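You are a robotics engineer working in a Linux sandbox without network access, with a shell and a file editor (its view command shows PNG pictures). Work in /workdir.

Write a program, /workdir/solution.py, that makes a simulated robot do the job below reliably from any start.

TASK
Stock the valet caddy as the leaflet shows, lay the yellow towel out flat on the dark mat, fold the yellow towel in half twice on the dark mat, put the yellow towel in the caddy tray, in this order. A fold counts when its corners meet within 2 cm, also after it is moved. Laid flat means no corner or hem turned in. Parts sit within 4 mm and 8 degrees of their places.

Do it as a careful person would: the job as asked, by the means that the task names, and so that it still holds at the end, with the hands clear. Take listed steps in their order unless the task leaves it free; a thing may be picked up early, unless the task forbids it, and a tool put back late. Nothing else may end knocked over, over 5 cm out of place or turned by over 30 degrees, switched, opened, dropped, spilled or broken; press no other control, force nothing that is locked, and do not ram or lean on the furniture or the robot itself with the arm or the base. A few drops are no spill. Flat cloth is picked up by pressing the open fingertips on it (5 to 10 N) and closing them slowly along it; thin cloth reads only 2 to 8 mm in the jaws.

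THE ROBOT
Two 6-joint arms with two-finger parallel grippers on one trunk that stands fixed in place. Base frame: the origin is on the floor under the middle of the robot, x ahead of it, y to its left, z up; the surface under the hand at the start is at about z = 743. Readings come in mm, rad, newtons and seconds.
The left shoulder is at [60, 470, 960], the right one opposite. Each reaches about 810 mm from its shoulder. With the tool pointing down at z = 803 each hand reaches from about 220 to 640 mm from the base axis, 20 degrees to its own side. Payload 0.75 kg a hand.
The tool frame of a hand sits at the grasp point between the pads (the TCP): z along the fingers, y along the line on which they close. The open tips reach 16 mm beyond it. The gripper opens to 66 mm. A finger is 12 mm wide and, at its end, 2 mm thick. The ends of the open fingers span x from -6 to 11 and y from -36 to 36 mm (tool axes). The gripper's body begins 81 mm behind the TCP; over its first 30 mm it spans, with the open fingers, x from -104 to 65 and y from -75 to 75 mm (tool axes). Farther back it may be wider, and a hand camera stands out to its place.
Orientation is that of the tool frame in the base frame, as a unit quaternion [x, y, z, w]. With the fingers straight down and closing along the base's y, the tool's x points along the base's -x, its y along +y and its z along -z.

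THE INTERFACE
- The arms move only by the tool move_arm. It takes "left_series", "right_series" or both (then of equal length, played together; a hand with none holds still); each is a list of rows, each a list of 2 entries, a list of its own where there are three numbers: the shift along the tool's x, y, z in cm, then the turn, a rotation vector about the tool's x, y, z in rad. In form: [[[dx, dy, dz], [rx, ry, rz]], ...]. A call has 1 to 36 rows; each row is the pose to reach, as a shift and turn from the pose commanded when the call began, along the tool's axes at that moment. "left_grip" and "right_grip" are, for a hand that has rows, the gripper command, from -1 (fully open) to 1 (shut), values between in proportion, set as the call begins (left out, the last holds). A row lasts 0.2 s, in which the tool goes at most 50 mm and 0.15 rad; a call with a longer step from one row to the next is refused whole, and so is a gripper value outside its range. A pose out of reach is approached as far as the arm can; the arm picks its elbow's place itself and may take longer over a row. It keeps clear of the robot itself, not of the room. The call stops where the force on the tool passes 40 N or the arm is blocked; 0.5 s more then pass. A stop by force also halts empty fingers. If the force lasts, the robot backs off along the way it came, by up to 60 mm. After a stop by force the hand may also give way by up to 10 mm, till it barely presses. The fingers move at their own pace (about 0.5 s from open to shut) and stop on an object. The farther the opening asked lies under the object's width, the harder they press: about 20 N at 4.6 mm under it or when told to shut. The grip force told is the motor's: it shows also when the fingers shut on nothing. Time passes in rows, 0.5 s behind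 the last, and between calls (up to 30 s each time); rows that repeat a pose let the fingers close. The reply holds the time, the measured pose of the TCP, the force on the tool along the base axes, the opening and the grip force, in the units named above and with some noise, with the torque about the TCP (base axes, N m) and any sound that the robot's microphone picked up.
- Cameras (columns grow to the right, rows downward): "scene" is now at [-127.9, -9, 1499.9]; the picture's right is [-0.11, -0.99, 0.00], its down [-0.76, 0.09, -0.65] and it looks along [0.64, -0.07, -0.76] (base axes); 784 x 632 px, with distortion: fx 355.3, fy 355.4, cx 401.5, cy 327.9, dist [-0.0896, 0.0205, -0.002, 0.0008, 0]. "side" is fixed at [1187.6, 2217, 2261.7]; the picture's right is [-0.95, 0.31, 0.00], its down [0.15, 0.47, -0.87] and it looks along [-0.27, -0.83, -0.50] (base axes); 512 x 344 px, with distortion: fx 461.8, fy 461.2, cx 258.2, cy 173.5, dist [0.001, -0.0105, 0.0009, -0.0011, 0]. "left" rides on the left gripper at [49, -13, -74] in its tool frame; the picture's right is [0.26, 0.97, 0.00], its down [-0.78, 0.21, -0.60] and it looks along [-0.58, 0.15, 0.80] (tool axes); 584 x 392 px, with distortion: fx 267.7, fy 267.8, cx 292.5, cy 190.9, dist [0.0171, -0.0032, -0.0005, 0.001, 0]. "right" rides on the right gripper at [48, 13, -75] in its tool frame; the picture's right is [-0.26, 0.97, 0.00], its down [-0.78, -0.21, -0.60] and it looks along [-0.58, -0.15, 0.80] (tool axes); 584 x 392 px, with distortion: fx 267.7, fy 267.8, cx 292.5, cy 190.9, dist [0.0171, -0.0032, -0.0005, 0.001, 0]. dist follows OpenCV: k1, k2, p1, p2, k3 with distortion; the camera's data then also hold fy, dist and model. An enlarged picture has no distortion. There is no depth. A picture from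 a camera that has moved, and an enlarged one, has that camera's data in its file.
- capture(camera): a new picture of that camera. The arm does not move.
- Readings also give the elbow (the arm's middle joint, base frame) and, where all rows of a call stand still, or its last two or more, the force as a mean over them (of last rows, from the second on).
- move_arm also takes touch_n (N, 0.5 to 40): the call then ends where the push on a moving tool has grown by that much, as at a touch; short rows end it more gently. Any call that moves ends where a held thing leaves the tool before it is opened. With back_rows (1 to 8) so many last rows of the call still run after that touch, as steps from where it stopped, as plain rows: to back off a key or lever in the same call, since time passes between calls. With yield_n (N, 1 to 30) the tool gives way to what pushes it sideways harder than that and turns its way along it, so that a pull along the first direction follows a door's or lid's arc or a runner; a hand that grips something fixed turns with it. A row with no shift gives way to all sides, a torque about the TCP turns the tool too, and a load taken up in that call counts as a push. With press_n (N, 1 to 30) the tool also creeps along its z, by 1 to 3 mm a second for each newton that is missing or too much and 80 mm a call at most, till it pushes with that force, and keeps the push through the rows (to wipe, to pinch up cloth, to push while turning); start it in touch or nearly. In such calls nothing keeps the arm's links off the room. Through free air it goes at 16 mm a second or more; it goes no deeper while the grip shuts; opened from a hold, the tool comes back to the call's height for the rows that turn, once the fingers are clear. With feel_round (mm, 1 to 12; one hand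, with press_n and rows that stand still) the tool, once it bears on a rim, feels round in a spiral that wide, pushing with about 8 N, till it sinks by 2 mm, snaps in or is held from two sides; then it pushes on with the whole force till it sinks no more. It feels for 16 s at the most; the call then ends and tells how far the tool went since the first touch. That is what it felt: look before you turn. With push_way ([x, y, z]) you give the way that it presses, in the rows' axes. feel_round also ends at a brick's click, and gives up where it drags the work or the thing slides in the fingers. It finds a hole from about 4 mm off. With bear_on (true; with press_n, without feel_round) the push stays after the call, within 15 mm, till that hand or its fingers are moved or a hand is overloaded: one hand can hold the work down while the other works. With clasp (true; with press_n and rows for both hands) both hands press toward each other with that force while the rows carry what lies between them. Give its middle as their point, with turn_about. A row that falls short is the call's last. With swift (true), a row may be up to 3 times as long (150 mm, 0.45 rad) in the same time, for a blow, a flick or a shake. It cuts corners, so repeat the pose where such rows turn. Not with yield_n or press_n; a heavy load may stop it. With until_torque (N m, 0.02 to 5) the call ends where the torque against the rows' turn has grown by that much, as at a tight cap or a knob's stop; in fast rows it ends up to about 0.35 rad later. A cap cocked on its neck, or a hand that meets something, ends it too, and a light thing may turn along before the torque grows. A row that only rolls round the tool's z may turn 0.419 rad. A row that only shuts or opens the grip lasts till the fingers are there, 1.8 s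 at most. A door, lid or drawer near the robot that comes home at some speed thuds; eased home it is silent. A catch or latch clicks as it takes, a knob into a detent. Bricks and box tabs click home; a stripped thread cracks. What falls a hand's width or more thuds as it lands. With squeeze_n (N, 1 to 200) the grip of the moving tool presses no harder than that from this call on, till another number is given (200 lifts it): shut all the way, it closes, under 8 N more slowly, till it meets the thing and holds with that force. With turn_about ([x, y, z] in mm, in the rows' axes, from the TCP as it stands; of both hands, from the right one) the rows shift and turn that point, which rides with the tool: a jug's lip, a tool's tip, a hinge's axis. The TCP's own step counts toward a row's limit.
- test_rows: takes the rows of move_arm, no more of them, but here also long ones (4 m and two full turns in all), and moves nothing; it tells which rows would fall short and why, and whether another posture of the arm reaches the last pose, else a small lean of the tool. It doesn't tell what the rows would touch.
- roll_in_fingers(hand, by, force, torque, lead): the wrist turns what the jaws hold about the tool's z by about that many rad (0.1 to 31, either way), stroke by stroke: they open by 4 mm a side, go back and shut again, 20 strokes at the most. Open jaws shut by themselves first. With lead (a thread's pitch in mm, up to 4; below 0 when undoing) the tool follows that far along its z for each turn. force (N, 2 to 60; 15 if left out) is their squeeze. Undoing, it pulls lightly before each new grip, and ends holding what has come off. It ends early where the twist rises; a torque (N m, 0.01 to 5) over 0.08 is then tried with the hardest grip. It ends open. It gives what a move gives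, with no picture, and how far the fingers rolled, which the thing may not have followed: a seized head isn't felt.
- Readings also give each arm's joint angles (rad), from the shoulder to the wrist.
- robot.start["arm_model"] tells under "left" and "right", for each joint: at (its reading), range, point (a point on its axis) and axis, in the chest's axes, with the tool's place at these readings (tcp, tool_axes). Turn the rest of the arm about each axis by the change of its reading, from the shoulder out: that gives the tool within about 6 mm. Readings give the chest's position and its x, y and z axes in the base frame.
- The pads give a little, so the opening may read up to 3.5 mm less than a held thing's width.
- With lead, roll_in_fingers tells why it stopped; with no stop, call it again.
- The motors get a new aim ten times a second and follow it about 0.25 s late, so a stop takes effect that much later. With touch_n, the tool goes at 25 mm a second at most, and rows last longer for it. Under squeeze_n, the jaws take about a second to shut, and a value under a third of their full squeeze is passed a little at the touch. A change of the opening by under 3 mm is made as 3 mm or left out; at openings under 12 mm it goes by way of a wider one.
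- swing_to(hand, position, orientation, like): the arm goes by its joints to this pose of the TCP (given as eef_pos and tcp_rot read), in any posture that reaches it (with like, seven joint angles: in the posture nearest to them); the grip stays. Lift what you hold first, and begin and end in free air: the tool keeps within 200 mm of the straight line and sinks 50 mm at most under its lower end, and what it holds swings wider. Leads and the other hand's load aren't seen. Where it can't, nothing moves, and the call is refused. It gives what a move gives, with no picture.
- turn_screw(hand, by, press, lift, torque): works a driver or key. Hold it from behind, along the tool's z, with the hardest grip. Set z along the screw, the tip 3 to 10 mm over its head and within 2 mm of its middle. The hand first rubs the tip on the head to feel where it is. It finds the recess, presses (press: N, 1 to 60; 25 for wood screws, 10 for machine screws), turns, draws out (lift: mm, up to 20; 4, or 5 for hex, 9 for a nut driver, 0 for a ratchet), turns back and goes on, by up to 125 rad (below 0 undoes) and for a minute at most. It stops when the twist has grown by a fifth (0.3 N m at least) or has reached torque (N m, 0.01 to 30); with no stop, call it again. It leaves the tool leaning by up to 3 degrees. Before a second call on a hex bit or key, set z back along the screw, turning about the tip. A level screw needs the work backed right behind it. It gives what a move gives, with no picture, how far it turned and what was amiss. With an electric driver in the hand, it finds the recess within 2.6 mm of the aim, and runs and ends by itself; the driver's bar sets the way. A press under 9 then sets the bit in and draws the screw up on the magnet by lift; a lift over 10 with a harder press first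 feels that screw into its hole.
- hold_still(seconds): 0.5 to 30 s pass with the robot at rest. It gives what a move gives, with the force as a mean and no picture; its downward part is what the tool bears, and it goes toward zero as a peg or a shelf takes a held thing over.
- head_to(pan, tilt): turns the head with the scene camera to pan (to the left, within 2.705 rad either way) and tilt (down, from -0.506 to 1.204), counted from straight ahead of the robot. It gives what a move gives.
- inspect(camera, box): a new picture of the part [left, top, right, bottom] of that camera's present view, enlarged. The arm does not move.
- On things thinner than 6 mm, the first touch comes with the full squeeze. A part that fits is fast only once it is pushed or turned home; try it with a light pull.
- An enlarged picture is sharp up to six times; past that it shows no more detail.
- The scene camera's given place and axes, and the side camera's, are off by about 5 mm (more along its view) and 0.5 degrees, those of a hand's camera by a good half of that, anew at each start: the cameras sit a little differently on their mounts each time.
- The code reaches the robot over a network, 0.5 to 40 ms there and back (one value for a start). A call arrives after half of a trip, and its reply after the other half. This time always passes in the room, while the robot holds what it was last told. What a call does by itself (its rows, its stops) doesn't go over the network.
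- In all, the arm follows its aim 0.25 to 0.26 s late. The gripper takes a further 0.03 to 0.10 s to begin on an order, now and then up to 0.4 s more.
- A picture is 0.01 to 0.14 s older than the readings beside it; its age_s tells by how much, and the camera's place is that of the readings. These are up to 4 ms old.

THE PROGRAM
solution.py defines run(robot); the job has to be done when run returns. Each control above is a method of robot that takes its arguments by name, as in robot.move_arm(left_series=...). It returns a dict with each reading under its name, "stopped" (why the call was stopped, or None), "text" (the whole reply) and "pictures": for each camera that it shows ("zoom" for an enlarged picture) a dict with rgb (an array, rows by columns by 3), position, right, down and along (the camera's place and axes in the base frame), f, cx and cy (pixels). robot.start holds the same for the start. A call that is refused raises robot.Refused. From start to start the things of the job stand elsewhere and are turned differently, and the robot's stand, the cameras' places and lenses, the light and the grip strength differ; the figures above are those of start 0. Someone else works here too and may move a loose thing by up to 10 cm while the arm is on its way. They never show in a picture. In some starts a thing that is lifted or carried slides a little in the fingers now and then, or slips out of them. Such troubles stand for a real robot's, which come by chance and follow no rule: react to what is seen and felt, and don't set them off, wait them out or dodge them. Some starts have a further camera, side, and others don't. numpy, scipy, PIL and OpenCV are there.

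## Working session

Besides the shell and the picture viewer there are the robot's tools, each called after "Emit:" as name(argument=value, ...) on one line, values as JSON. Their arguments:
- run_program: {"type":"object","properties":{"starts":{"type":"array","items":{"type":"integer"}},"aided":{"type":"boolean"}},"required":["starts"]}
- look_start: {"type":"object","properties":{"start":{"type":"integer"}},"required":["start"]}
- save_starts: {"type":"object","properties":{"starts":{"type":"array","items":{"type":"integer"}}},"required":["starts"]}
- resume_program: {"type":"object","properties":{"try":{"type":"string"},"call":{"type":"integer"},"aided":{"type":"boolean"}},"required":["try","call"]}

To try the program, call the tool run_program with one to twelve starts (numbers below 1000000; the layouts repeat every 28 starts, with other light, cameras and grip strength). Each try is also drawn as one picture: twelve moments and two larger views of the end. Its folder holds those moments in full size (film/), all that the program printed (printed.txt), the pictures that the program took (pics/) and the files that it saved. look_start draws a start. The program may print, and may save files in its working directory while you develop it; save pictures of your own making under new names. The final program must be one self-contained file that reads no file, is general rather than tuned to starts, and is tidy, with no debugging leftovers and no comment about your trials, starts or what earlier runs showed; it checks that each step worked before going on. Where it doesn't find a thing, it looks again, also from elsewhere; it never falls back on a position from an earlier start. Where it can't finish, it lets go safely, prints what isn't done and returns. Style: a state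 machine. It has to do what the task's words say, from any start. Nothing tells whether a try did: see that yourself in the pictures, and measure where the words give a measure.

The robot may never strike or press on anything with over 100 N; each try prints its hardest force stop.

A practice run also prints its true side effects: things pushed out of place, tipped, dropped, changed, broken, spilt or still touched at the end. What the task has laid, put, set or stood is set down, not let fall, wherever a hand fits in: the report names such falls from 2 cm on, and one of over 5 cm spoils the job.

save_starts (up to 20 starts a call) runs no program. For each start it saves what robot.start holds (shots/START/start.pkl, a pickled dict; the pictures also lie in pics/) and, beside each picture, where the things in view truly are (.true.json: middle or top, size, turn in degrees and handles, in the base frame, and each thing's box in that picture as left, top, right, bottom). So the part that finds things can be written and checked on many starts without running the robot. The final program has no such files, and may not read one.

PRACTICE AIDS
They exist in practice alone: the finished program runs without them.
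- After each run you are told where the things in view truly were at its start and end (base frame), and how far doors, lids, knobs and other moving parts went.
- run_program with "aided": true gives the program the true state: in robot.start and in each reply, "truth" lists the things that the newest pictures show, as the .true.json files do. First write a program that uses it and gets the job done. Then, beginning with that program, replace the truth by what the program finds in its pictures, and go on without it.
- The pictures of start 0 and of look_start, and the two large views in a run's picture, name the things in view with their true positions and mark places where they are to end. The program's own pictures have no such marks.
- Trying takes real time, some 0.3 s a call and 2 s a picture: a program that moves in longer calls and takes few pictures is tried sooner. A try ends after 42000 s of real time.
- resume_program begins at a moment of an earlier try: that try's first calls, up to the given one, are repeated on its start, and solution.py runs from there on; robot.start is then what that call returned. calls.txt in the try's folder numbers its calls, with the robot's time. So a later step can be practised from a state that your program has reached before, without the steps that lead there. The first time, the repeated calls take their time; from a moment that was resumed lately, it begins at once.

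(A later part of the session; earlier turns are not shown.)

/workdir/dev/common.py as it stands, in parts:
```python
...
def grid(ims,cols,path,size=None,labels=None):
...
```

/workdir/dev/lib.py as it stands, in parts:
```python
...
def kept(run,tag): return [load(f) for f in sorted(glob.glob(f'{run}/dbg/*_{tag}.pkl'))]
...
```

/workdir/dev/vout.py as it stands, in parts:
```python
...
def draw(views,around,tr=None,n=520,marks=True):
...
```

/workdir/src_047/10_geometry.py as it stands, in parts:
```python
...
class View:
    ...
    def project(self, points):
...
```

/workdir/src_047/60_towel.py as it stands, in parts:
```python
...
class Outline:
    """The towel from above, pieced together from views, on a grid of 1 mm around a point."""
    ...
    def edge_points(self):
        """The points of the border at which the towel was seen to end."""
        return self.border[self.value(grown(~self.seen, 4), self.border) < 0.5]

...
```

```bash
cd /workdir/dev && cat vout.py vj.py; cat lib.py | head -80
```

```text
from lib import *
def ortho(views,low,n,z=744.5):
    g=at(plan_grid(low,low+n,1.0),z); tot=np.zeros(g.shape); W=np.zeros(g.shape[:2])
    for v in views:
        r=g-v.origin; st=-unit(r)[...,2]; w=v.sees(g)*(st>0.6)*(400*st/length(r))**12
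        tot+=w[...,None]*v.sample(v.rgb,g); W+=w
    return (tot/(W[...,None]+1e-30)).astype(np.uint8)
def draw(views,around,tr=None,n=520,marks=True):
    o=Outline(views,np.array(around,float)); 
    c=(o.border.min(0)+o.border.max(0))/2 if len(o.border) else np.array(around[:2],float)
    low=np.round(c)-n//2; im=np.ascontiguousarray(ortho(views,low,n)[::-1,::-1])
    px=lambda p:(int(round(n-1-(p[1]-low[1]))),int(round(n-1-(p[0]-low[0]))))
    if marks and len(o.border):
        for p in o.border[::4]: cv2.circle(im,px(p),0,(255,0,0),-1)
        for k in o.corners()[:6]:
            for w,r in zip(k.ways,k.runs): cv2.line(im,px(k.point),px(k.point+w*20),(0,0,255),1)
            cv2.putText(im,'%.1f'%k.flaw,px(k.point-k.inward*22+[-5,12]),0,0.5,(0,255,255),1,cv2.LINE_AA)
    if tr is not None:
        for i,p in enumerate(tr['yellow towel']['own_corners']): cv2.circle(im,px(p),4,(255,0,255),1); cv2.putText(im,'%d:%d'%(i,p[2]-743),px(np.array(p)+[8,-8,0]),0,0.4,(255,255,255),1,cv2.LINE_AA)
    return im,o
if __name__=='__main__':
    n=int(sys.argv[1]); cols=int(sys.argv[2]); sz=int(sys.argv[3]); sel=sys.argv[4].split(',') if len(sys.argv)>4 and sys.argv[4]!='all' else None; which=list(map(int,sys.argv[5].split(','))) if len(sys.argv)>5 else None
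    ims=[];lab=[]
    for r in runs(n):
        s=r.split('start')[-1]
        if sel and s not in sel: continue
        ks=kept(r,'scan')
        for i,k in enumerate(ks):
            if which and i not in which and i-len(ks) not in which: continue
            im,o=draw(k['obj'],k['around'],k['truth'] if 'yellow towel' in k['truth'] else None); ims.append(im); lab.append(f"{s} #{i} n{k['n']} v{len(k['obj'])} a{o.area/SIDE**2:.2f}")
    grid(ims,cols,'/workdir/view/a.png',size=(sz,sz),labels=lab)
"""vj.py cols w h run start:tag:idx,.. ..."""
from vout import *
cols,w,h=map(int,sys.argv[1:4]); ims=[];lab=[]; n=int(sys.argv[4])
for a in sys.argv[5:]:
    s,t,*sel=a.split(':')
    for r in runs(n):
        if s!='all' and r.split('start')[-1] not in s.split(','): continue
        ks=[k for tt in t.split(',') for k in kept(r,tt)]; ks.sort(key=lambda k:k['n'])
        if sel and '-' in sel[0][1:] and ',' not in sel[0]: lo,hi=map(int,sel[0].split('-')); ks=[k for k in ks if lo<=k['n']<=hi]
        elif sel: ks=[ks[int(i)] for i in sel[0].split(',') if -len(ks)<=int(i)<len(ks)]
        for k in ks: ims.append(k['obj'].rgb); lab.append(r.split('start')[-1]+' '+str(k['n']))
grid(ims,cols,'/workdir/view/a.png',size=(w,h),labels=lab)
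"""offline access to the program's code and to kept data"""
import glob,pickle,sys,os,json
import numpy as np, cv2
sys.path.insert(0,'/workdir/dev')
from common import truth,start,loadpic,grid
np.set_printoptions(linewidth=200,suppress=True,precision=2)
def trace(*a): pass
def keep(*a,**k): pass
for _f in sorted(glob.glob('/workdir/src/*.py')): exec(compile(open(_f).read(),_f,'exec'),globals())
def unpack(o):
    if isinstance(o,tuple) and len(o)==2 and isinstance(o[0],str):
        if o[0]=='View':
            v=View.__new__(View); v.__dict__.update(o[1]); v.rgb=cv2.imdecode(v.rgb,1); v.free=cv2.imdecode(v.free,0)>0; return v
        if o[0] in('Frame','Place'): return globals()[o[0]](**o[1])
    if isinstance(o,list): return [unpack(x) for x in o]
    if isinstance(o,dict): return {k:unpack(x) for k,x in o.items()}
    return o
def load(f): return unpack(pickle.load(open(f,'rb')))
def kept(run,tag): return [load(f) for f in sorted(glob.glob(f'{run}/dbg/*_{tag}.pkl'))]
def calls(run):
    out=[]; f=open(run+'/calls.pkl','rb')
    while True:
        try: out.append(pickle.load(f))
        except Exception: return out
def runs(n): return sorted(glob.glob(f'/workdir/runs/{n:03d}_*'),key=lambda r:int(r.split('start')[-1].split('_')[0]) if r.split('start')[-1].split('_')[0].isdigit() else 0)
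class FakeRobot:
    def __init__(s,st): s.start=st
```

```bash
cd /workdir/dev && cat > vs.py <<'E'
"""vs.py RUN cols size mm start:call,call ... : top views of the scans nearest after those calls"""
from vout import *
n,cols,sz,mm=map(int,sys.argv[1:5]); ims=[];lab=[]
for a in sys.argv[5:]:
    s,cs=a.split(':'); ks=kept(f'/workdir/runs/{n:03d}_start{s}','scan')
    for c in map(int,cs.split(',')):
        k=next(k for k in ks if k['n']>=c); im,o=draw(k['obj'],k['around'],k['truth'] if 'yellow towel' in k['truth'] else None,mm,marks=False); ims.append(im); lab.append(f"{s} n{k['n']}")
grid(ims,cols,'/workdir/view/a.png',size=(sz,sz),labels=lab)
E
python3 vs.py 47 5 380 380 6:463,506,554,598,649 12:445,493,541,584,636 3:460,503,553,597,692
```

```text
(no output)
```

View /workdir/view/a.png

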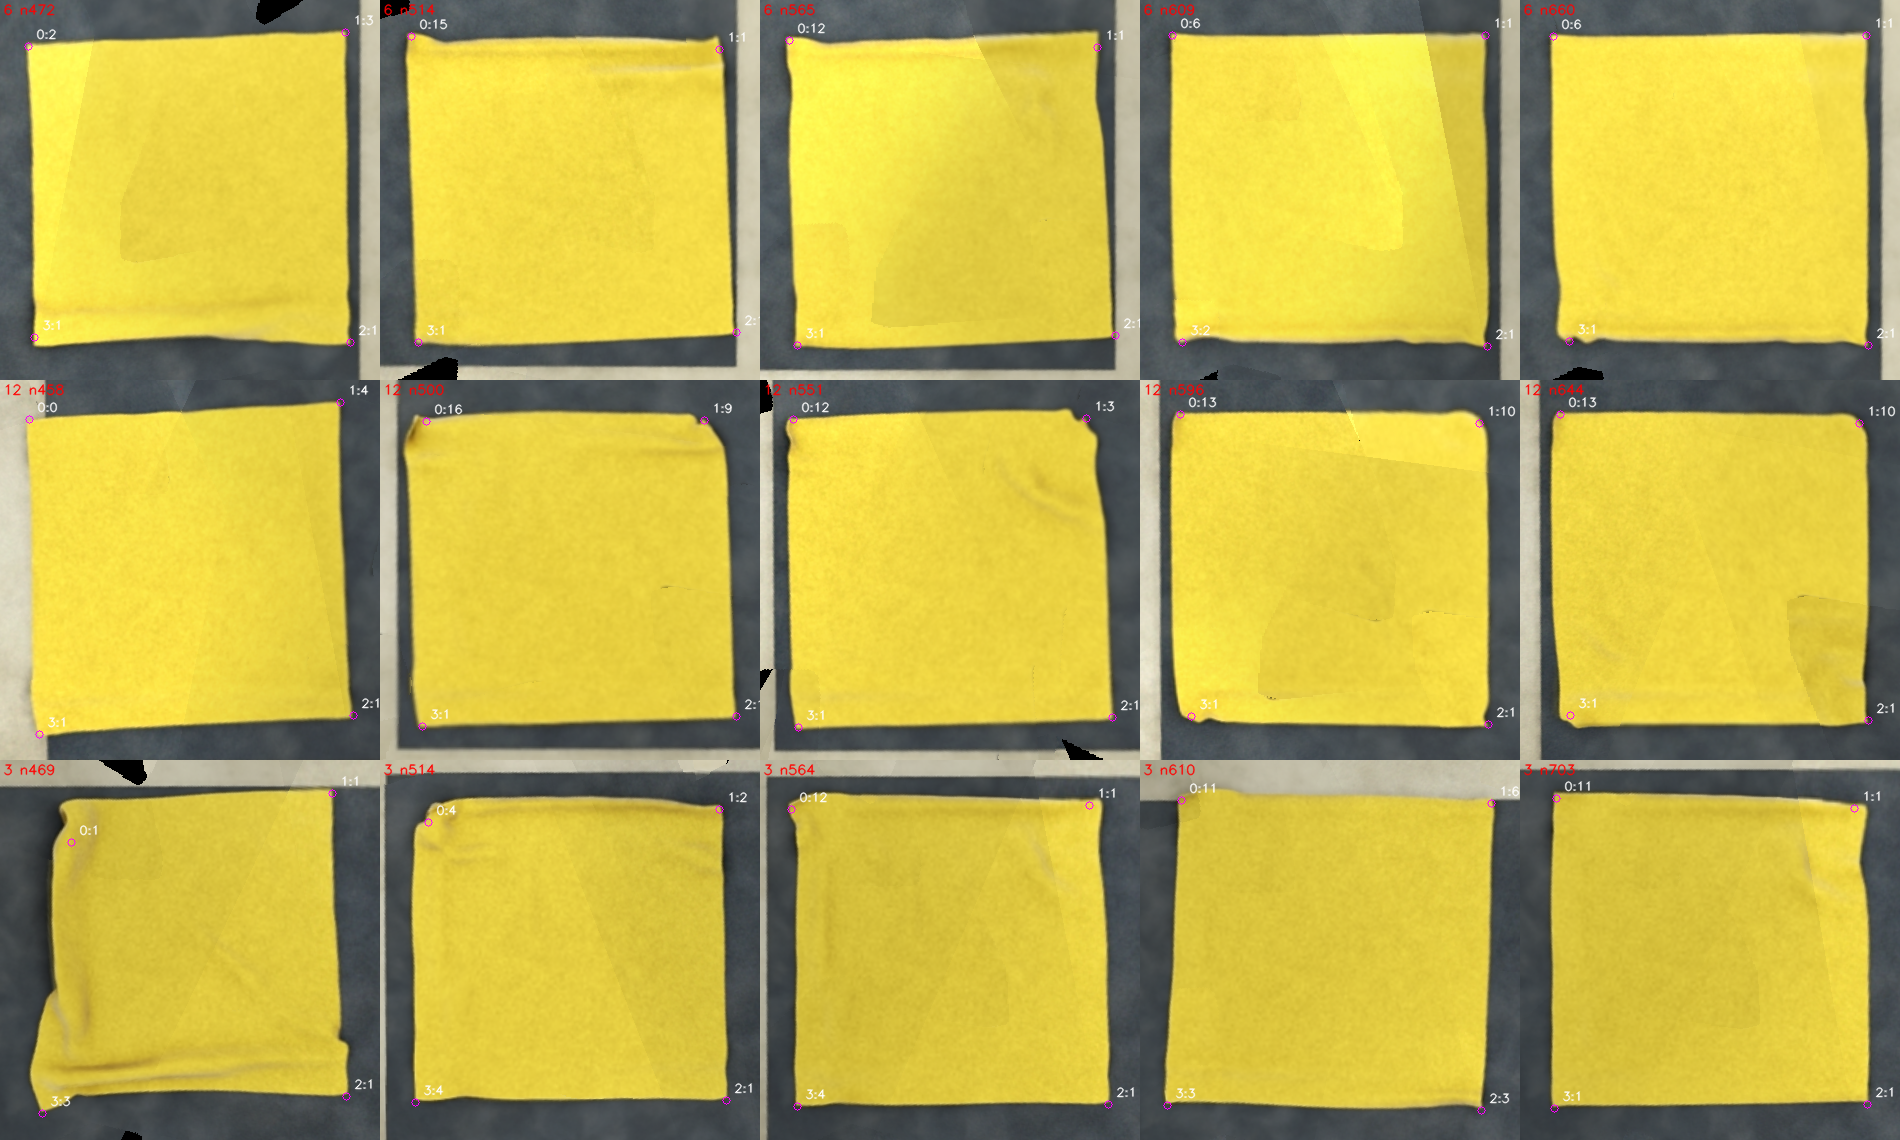

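```bash
cd /workdir && for s in 3 4 5 6 9 12 19 20 22 25; do echo "== $s"; awk '/== FOLD_ONCE/{f=1} /FOLD rough/{f=0} f' runs/047_start$s/log.txt | grep -E "TOWEL (drawn|placed|rough)|meet|tips" | sed -E 's/^\[([0-9]+) [^]]*\] */\1 /; s/\.0\b//g; s/ open.*//; s/TOWEL //' | cut -c1-150; done
```

```text
== 3
733 drawn [[300,118,744],[299,-191,755],[455,-200,874],[460,100,872]]
736 meet [left,[-2.06,4.92]]
740 placed [[298,118,744],[292,-194,744],[268,-191,758],[328,103,753]]
740 tips [330.2,86.1,750.6] [273,-173.4,752.4] [0.01,-0] [0.01,0]
753 rough [[297,118,744],[293,-194,744],[255,-188,748],[317,109,750]]
== 4
576 drawn [[274,55,744],[289,-250,744],[462,-246,886],[447,50,866]]
579 meet [left,[-27.1,-8.3]]
583 placed [[273,55,744],[288,-250,744],[297,-253,769],[298,40,745]]
583 tips [301.8,32,751.7] [295.8,-243.6,752.1] [0.01,0.01] [0.01,-0.01]
599 rough [[274,55,744],[288,-250,744],[277,-251,757],[288,49,747]]
== 5
801 drawn [[289,42,744],[291,-267,744],[466,-277,878],[466,41,882]]
804 meet [left,[-24.1,3.3]]
808 placed [[289,42,744],[291,-268,744],[311,-273,759],[314,43,764]]
808 tips [305.9,20,750.7] [308.2,-251,752] [0.01,-0] [0.01,-0]
821 rough [[289,42,744],[291,-268,744],[314,-275,746],[298,39,754]]
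== 6
690 drawn [[290,231,745],[296,-79,757],[457,-72,877],[450,232,874]]
693 meet [right,[-21.3,1.7]]
697 placed [[289,230,747],[297,-79,757],[308,-72,757],[299,232,757]]
697 tips [310.4,220.1,751.2] [311.4,-51.4,753.7] [0,-0] [0.01,0]
710 rough [[288,231,744],[288,-79,750],[292,-67,749],[296,234,751]]
== 9
508 drawn [[470,-74,895],[456,239,867],[290,228,744],[306,-84,744]]
511 meet [right,[-11.9,1.7]]
515 placed [[328,-71,775],[282,236,751],[290,228,744],[299,-84,744]]
515 tips [287.1,216.1,752] [320.6,-57.8,750.7] [0,0.01] [0,-0]
528 rough [[318,-73,760],[276,236,745],[290,228,744],[299,-84,744]]
839 drawn [[476,227,884],[282,221,753],[299,-88,754],[454,-64,874]]
842 meet [right,[-17.7,-14.7]]
846 placed [[313,213,767],[282,221,753],[299,-88,754],[309,-77,758]]
846 tips [301.4,193.6,751.5] [316.6,-67.5,752] [0.01,-0] [0.01,0]
859 rough [[293,216,757],[282,221,753],[294,-88,747],[294,-81,751]]
== 12
674 drawn [[270,97,744],[279,-197,746],[462,-215,882],[453,98,878]]
677 meet [left,[-43.9,-6.7]]
681 placed [[269,101,744],[279,-197,746],[324,-217,763],[281,88,760]]
681 tips [291.3,74.6,752.6] [330.8,-195.2,751.2] [0.01,-0] [0.01,-0]
696 rough [[269,101,744],[279,-197,746],[317,-220,744],[276,88,752]]
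== 19
480 drawn [[293,111,750],[282,-199,744],[468,-214,879],[455,106,870]]
483 meet [left,[-23.6,-8.2]]
487 placed [[287,113,744],[282,-199,744],[312,-223,759],[303,94,751]]
487 tips [310.7,75.7,752.1] [309.5,-202.7,751.1] [0,0] [0.01,-0]
500 rough [[287,113,744],[282,-199,744],[305,-220,746],[289,90,746]]
== 20
629 drawn [[289,67,744],[296,-242,757],[456,-257,880],[450,57,876]]
632 meet [left,[-8.8,4.4]]
636 placed [[289,67,744],[296,-242,757],[317,-251,760],[313,59,762]]
636 tips [326.7,39.3,754.3] [324.7,-228.9,751.2] [0.02,-0] [0.01,-0.01]
649 rough [[289,67,744],[296,-242,757],[297,-249,753],[295,61,750]]
== 22
676 drawn [[291,230,744],[291,-70,750],[449,-78,873],[453,230,881]]
679 meet [right,[-15.8,7.6]]
683 placed [[291,230,744],[291,-70,750],[304,-67,757],[285,239,759]]
683 tips [294.4,232.6,751.2] [315.5,-47.6,755.6] [0,0] [0.01,-0]
699 rough [[291,230,744],[289,-71,745],[295,-66,752],[283,239,756]]
== 25
671 drawn [[290,232,744],[305,-64,744],[453,-77,877],[454,240,869]]
674 meet [right,[-14.6,3.6]]
678 placed [[290,232,744],[305,-64,744],[307,-71,752],[304,244,751]]
678 tips [311.3,228.4,751.1] [316.9,-51.5,749.2] [0.01,0] [0,-0.01]
691 rough [[289,232,744],[304,-64,744],[300,-65,750],[310,249,745]]
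```

```bash
cd /workdir/dev && python3 vs.py 47 4 400 380 3:748 4:592 5:817 6:706 9:523,855 12:690 19:496 20:644 22:694 25:687
```

```text
(no output)
```

View /workdir/view/a.png

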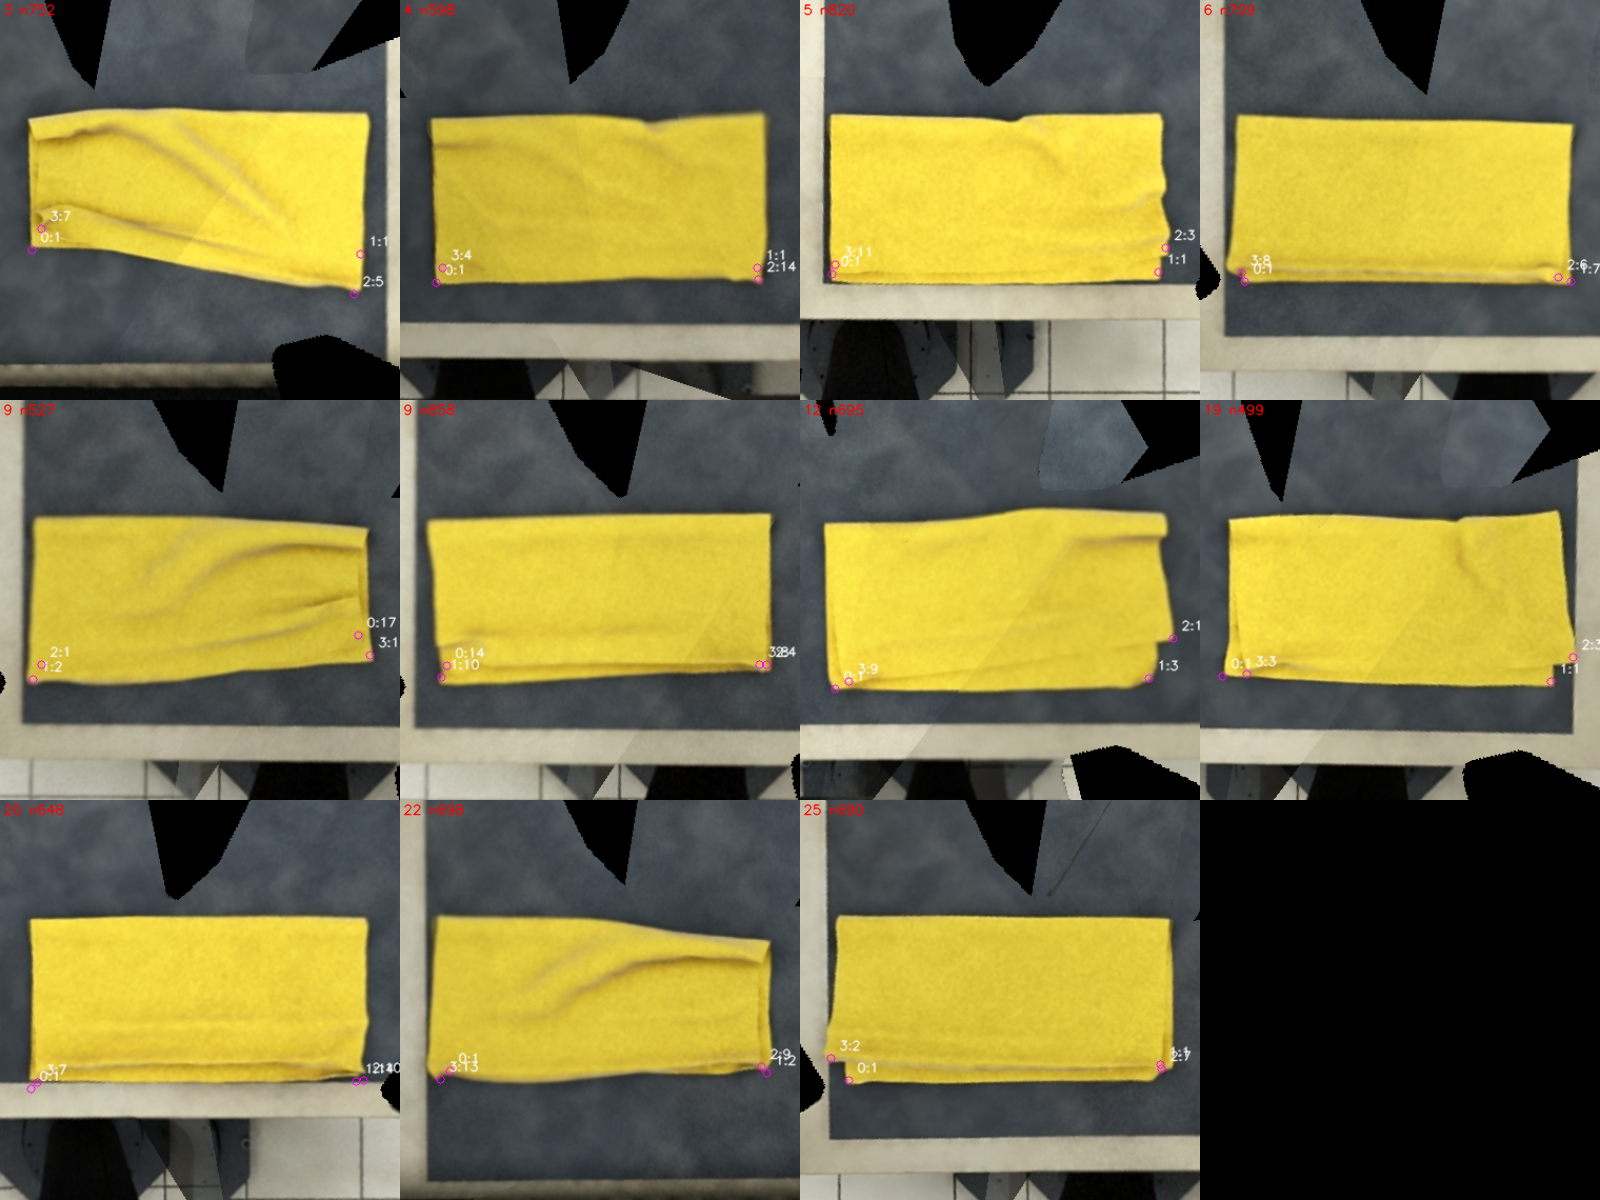

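```bash
cd /workdir/dev && cat > t1.py <<'E'
from vout import *
ims=[];lab=[]
for s,c in ((3,736),(12,677),(9,511),(25,674)):
    k=next(k for k in kept(f'/workdir/runs/047_start{s}','scan') if k['n']>=c)
    for v in k['obj']:
        im=v.rgb.copy(); im[~v.free]=im[~v.free]*0.6+[80,0,0]
        for p in v.project(np.array(k['truth']['yellow towel']['own_corners'])): cv2.circle(im,tuple(p.astype(int)),5,(255,0,255),2)
        ims.append(im); lab.append(str(s))
    z=next(k for k in kept(f'/workdir/runs/047_start{s}','p_drawn') if k['n']>=c-5); ims.append(z['obj'].rgb); lab.append('')
grid(ims,3,'/workdir/view/a.png',size=(500,336),labels=lab)
E
python3 t1.py
```

```text
(no output)
```

View /workdir/view/a.png

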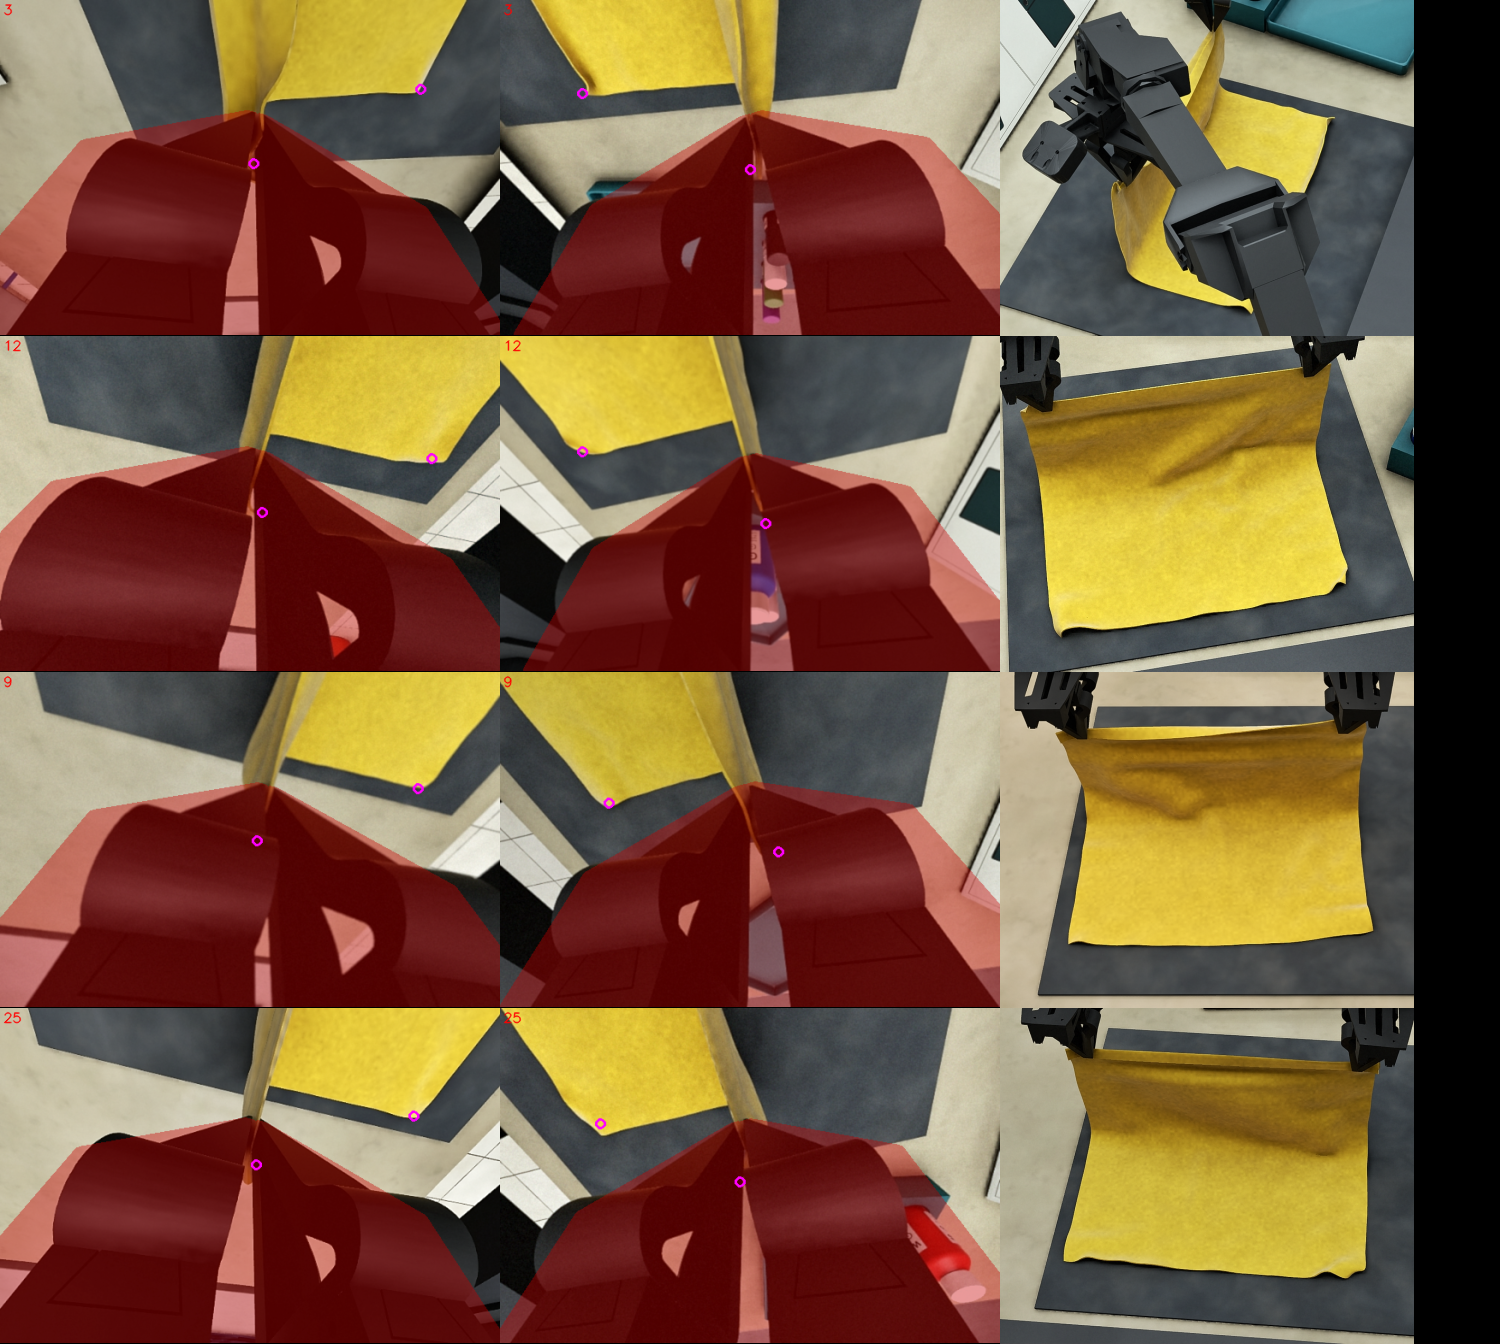

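```bash
cd /workdir/dev && cat > t1.py <<'E'
from vout import *
ims=[];lab=[]
for s,c in ((3,736),(12,677),(9,511),(25,674)):
    k=next(k for k in kept(f'/workdir/runs/047_start{s}','scan') if k['n']>=c)
    o=Outline(k['obj'],k['around'],260)
    im=np.dstack([o.mask*255,o.seen*120,o.seen*120]).astype(np.uint8)
    for p in o.edge_points(): im[tuple((p-o.low).astype(int))]=(0,255,0)
    ims.append(np.ascontiguousarray(im[::-1,::-1])); lab.append(str(s)); print(k['around'])
grid(ims,4,'/workdir/view/a.png',size=(350,350),labels=lab)
E
python3 t1.py
```

```text
[302.79 -47.65]
[304.23 -54.23]
[303.98  79.37]
[303.98  86.01]
```

View /workdir/view/a.png

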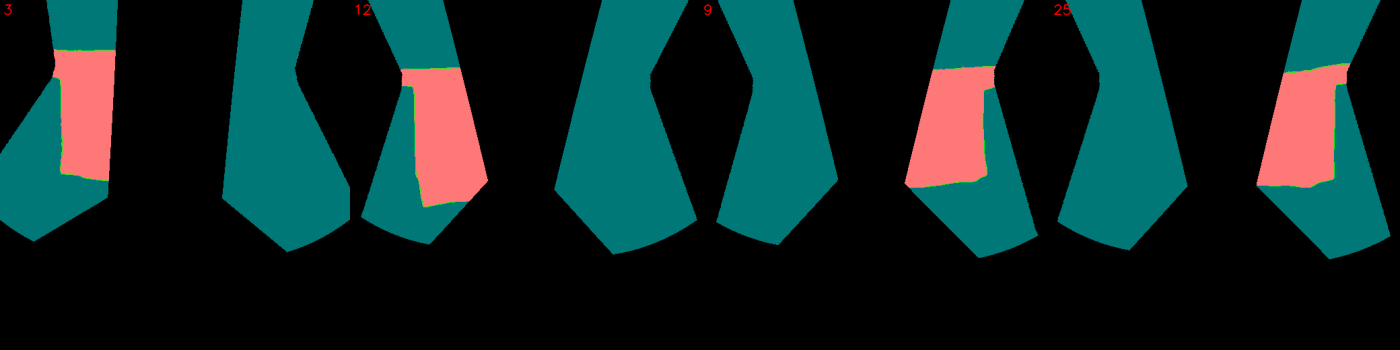

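```bash
cd /workdir && for s in 5 20 25; do echo "== $s"; awk '/== FOLD_AGAIN/{f=1} /== CHECK_TRAY/{f=0} f' runs/047_start$s/log.txt | grep -vE "SAVED|  down|smooth|caddy|measures|FOLD " | sed -E 's/^\[([0-9]+) [^]]*\] */\1 /; s/\.0\b//g; s/ open.*//; s/TOWEL //' | cut -c1-130; done
```

```text
== 5
822 == FOLD_AGAIN
829 pressed [306.4,36.4,751.2] [-4.6,-9.5,11.9]
830 pressed [306.4,36.4,751.2] [-4.1,-6.6,9.8]
831 ! move_arm stopped in row 6 (right hand): the force on the tool passed its limit at 40 N (the readings are from after the stop
831 pinched [307.3,32.4,756.5] 31.90
833 scooped [305.8,17.2] [2.2,18.1] 30.80
839 pressed [414.5,34.1,742.5] [0,0.9,9.6]
840 ! move_arm stopped in row 5 (left hand): the force on the tool passed its limit at 40 N (the readings are from after the stop)
840 pinched [415.5,31.6,742.8] 36.30
842 scooped [414.3,15.5] [4.3,15.2] 32.80
846 hangf [[289,42,744],[291,-268,744],[310,-273,746],[300,36,755]]
849 drawn [[289,42,744],[291,-268,744],[310,-273,746],[300,36,755]]
852 meet [left,[-26.8,7.5]]
854 placed [1.2,0.76,-0.67] [-1.01,0.5,-0.16]
855 placed [-0.86,0.6,-0.66] [-0.38,-1.54,-0.67]
856 placed [[289,42,744],[291,-268,744],[310,-273,746],[300,36,755]]
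856 tips [305.9,-96.7,759.8] [307.4,16.9,754.9] [-0.01,0.64] [-0,-0]
866 rough [[289,42,744],[291,-268,744],[310,-273,746],[300,36,755]]
866 TROUBLE the second fold is not even
866 end
== 20
692 == FOLD_AGAIN
699 pressed [322.5,58.2,748] [-5.1,-11.1,11.5]
700 pressed [322.5,58.1,748] [-2.5,-3.7,9.6]
701 pinched [323,45.3,748.4] 9.00
703 scooped [324.7,39.8] [-1.07,-0.77] 9.10
709 pressed [427.5,57.5,746.2] [-4.3,4.8,10.8]
710 pressed [427.5,57.6,746.2] [-1.3,2.7,9.6]
711 pinched [428.7,36.2,745] 5.00
713 scooped [427.4,38.4] [-2.8,-2.98] 3.10
717 hangf [[213,66,998],[272,-12,762],[251,-90,783],[251,-73,1089]]
720 drawn [[416,64,789],[255,2,741],[283,-87,744],[456,-71,880]]
723 meet [left,[-45.4,1]]
725 placed [-0.67,1.02,-4.82] [-0.43,0.27,0.29]
726 placed [-0.1,-0.95,1.09] [-0.52,0.16,0.07]
727 placed [[341,29,764],[246,6,739],[283,-86,745],[298,-69,777]]
727 tips [303.8,-45,760.5] [286.3,48,756.7] [-0.08,0.65] [0.02,-0.01]
736 rough [[347,28,763],[246,5,739],[283,-86,744],[272,-76,742]]
746 pressed [334.3,-38.9,743.2] [-2.7,-3,12]
759 fold2 [[348,28,762],[246,5,739],[282,-86,744],[274,-80,741]]
759 FOLD2 [107,133,133,98,90,10]
759 == STOW
764 VARIANT stow 0
770 pressed [308.4,-69,741.8] [-8.3,-11.2,12.3]
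771 pinched [297.2,-62.7,741.7] 11.80
774 held3 [[346,28,762],[249,-1,740],[292,-84,768],[290,-86,763]]
776 hang4 [[334,69,908],[282,-18,894],[333,-23,1087],[331,-23,1082]]
782 in [[445,-332,794],[404,-382,745],[317,-524,767],[315,-526,762]]
== 25
692 == FOLD_AGAIN
699 pressed [314.6,-67.2,751.2] [-3.3,11.8,11.4]
700 pinched [314.7,-53.5,752] 3.60
702 scooped [316.5,-49] [-0.74,3.52] 3.40
708 pressed [418,-65.1,746.6] [-13.6,-12.3,10.5]
709 pinched [422.8,-41.2,746.1] 3.10
711 scooped [417.7,-46.1] [1.9,4.93] 3.20
715 hangf [[258,82,779],[258,71,1069],[257,57,1080],[260,58,770]]
718 drawn [[275,60,758],[462,64,858],[461,50,869],[285,55,756]]
721 meet [right,[-29.1,-13.7]]
723 placed [0.5,-1.26,1.67] [-0.4,-1.8,-6.1]
724 placed [-0.12,-0.88,0.31] [-0.69,-2.18,0.51]
725 placed [[275,61,750],[302,52,755],[301,37,766],[284,60,746]]
725 tips [300.9,32.3,760.8] [304.6,-66.4,756.1] [-0.08,-0.64] [0.01,0]
735 rough [[275,61,746],[296,52,749],[293,46,764],[284,60,745]]
744 pressed [318.6,17.4,747.2] [-2.2,1.6,9.6]
745 pressed [318.6,17.4,747.2] [-1.6,3.9,10]
760 fold2 [[271,66,744],[283,69,746],[272,69,754],[284,60,744]]
760 FOLD2 [13,10,14,14,9,18]
760 == STOW
764 VARIANT stow 0
770 pressed [279,68.6,744.8] [0.1,-0.2,10.6]
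771 pinched [279.7,67.9,745] 2.70
774 held3 [[276,68,755],[281,63,752],[281,60,777],[284,59,747]]
776 hang4 [[326,8,1094],[331,5,1090],[326,-3,1113],[352,79,851]]
782 in [[421,-473,762],[424,-470,759],[429,-469,784],[516,-344,745]]
```

```bash
cd /workdir/dev && python3 vj.py 6 320 300 47 5:jaws,p_hangf,p_drawn:822-900 20:jaws,p_hangf,p_drawn,rough,smooth,p_hang3,p_over,tray:692-900 25:jaws,p_hangf,p_drawn,rough,smooth,p_hang3,p_over,tray:692-900
```

```text
(no output)
```

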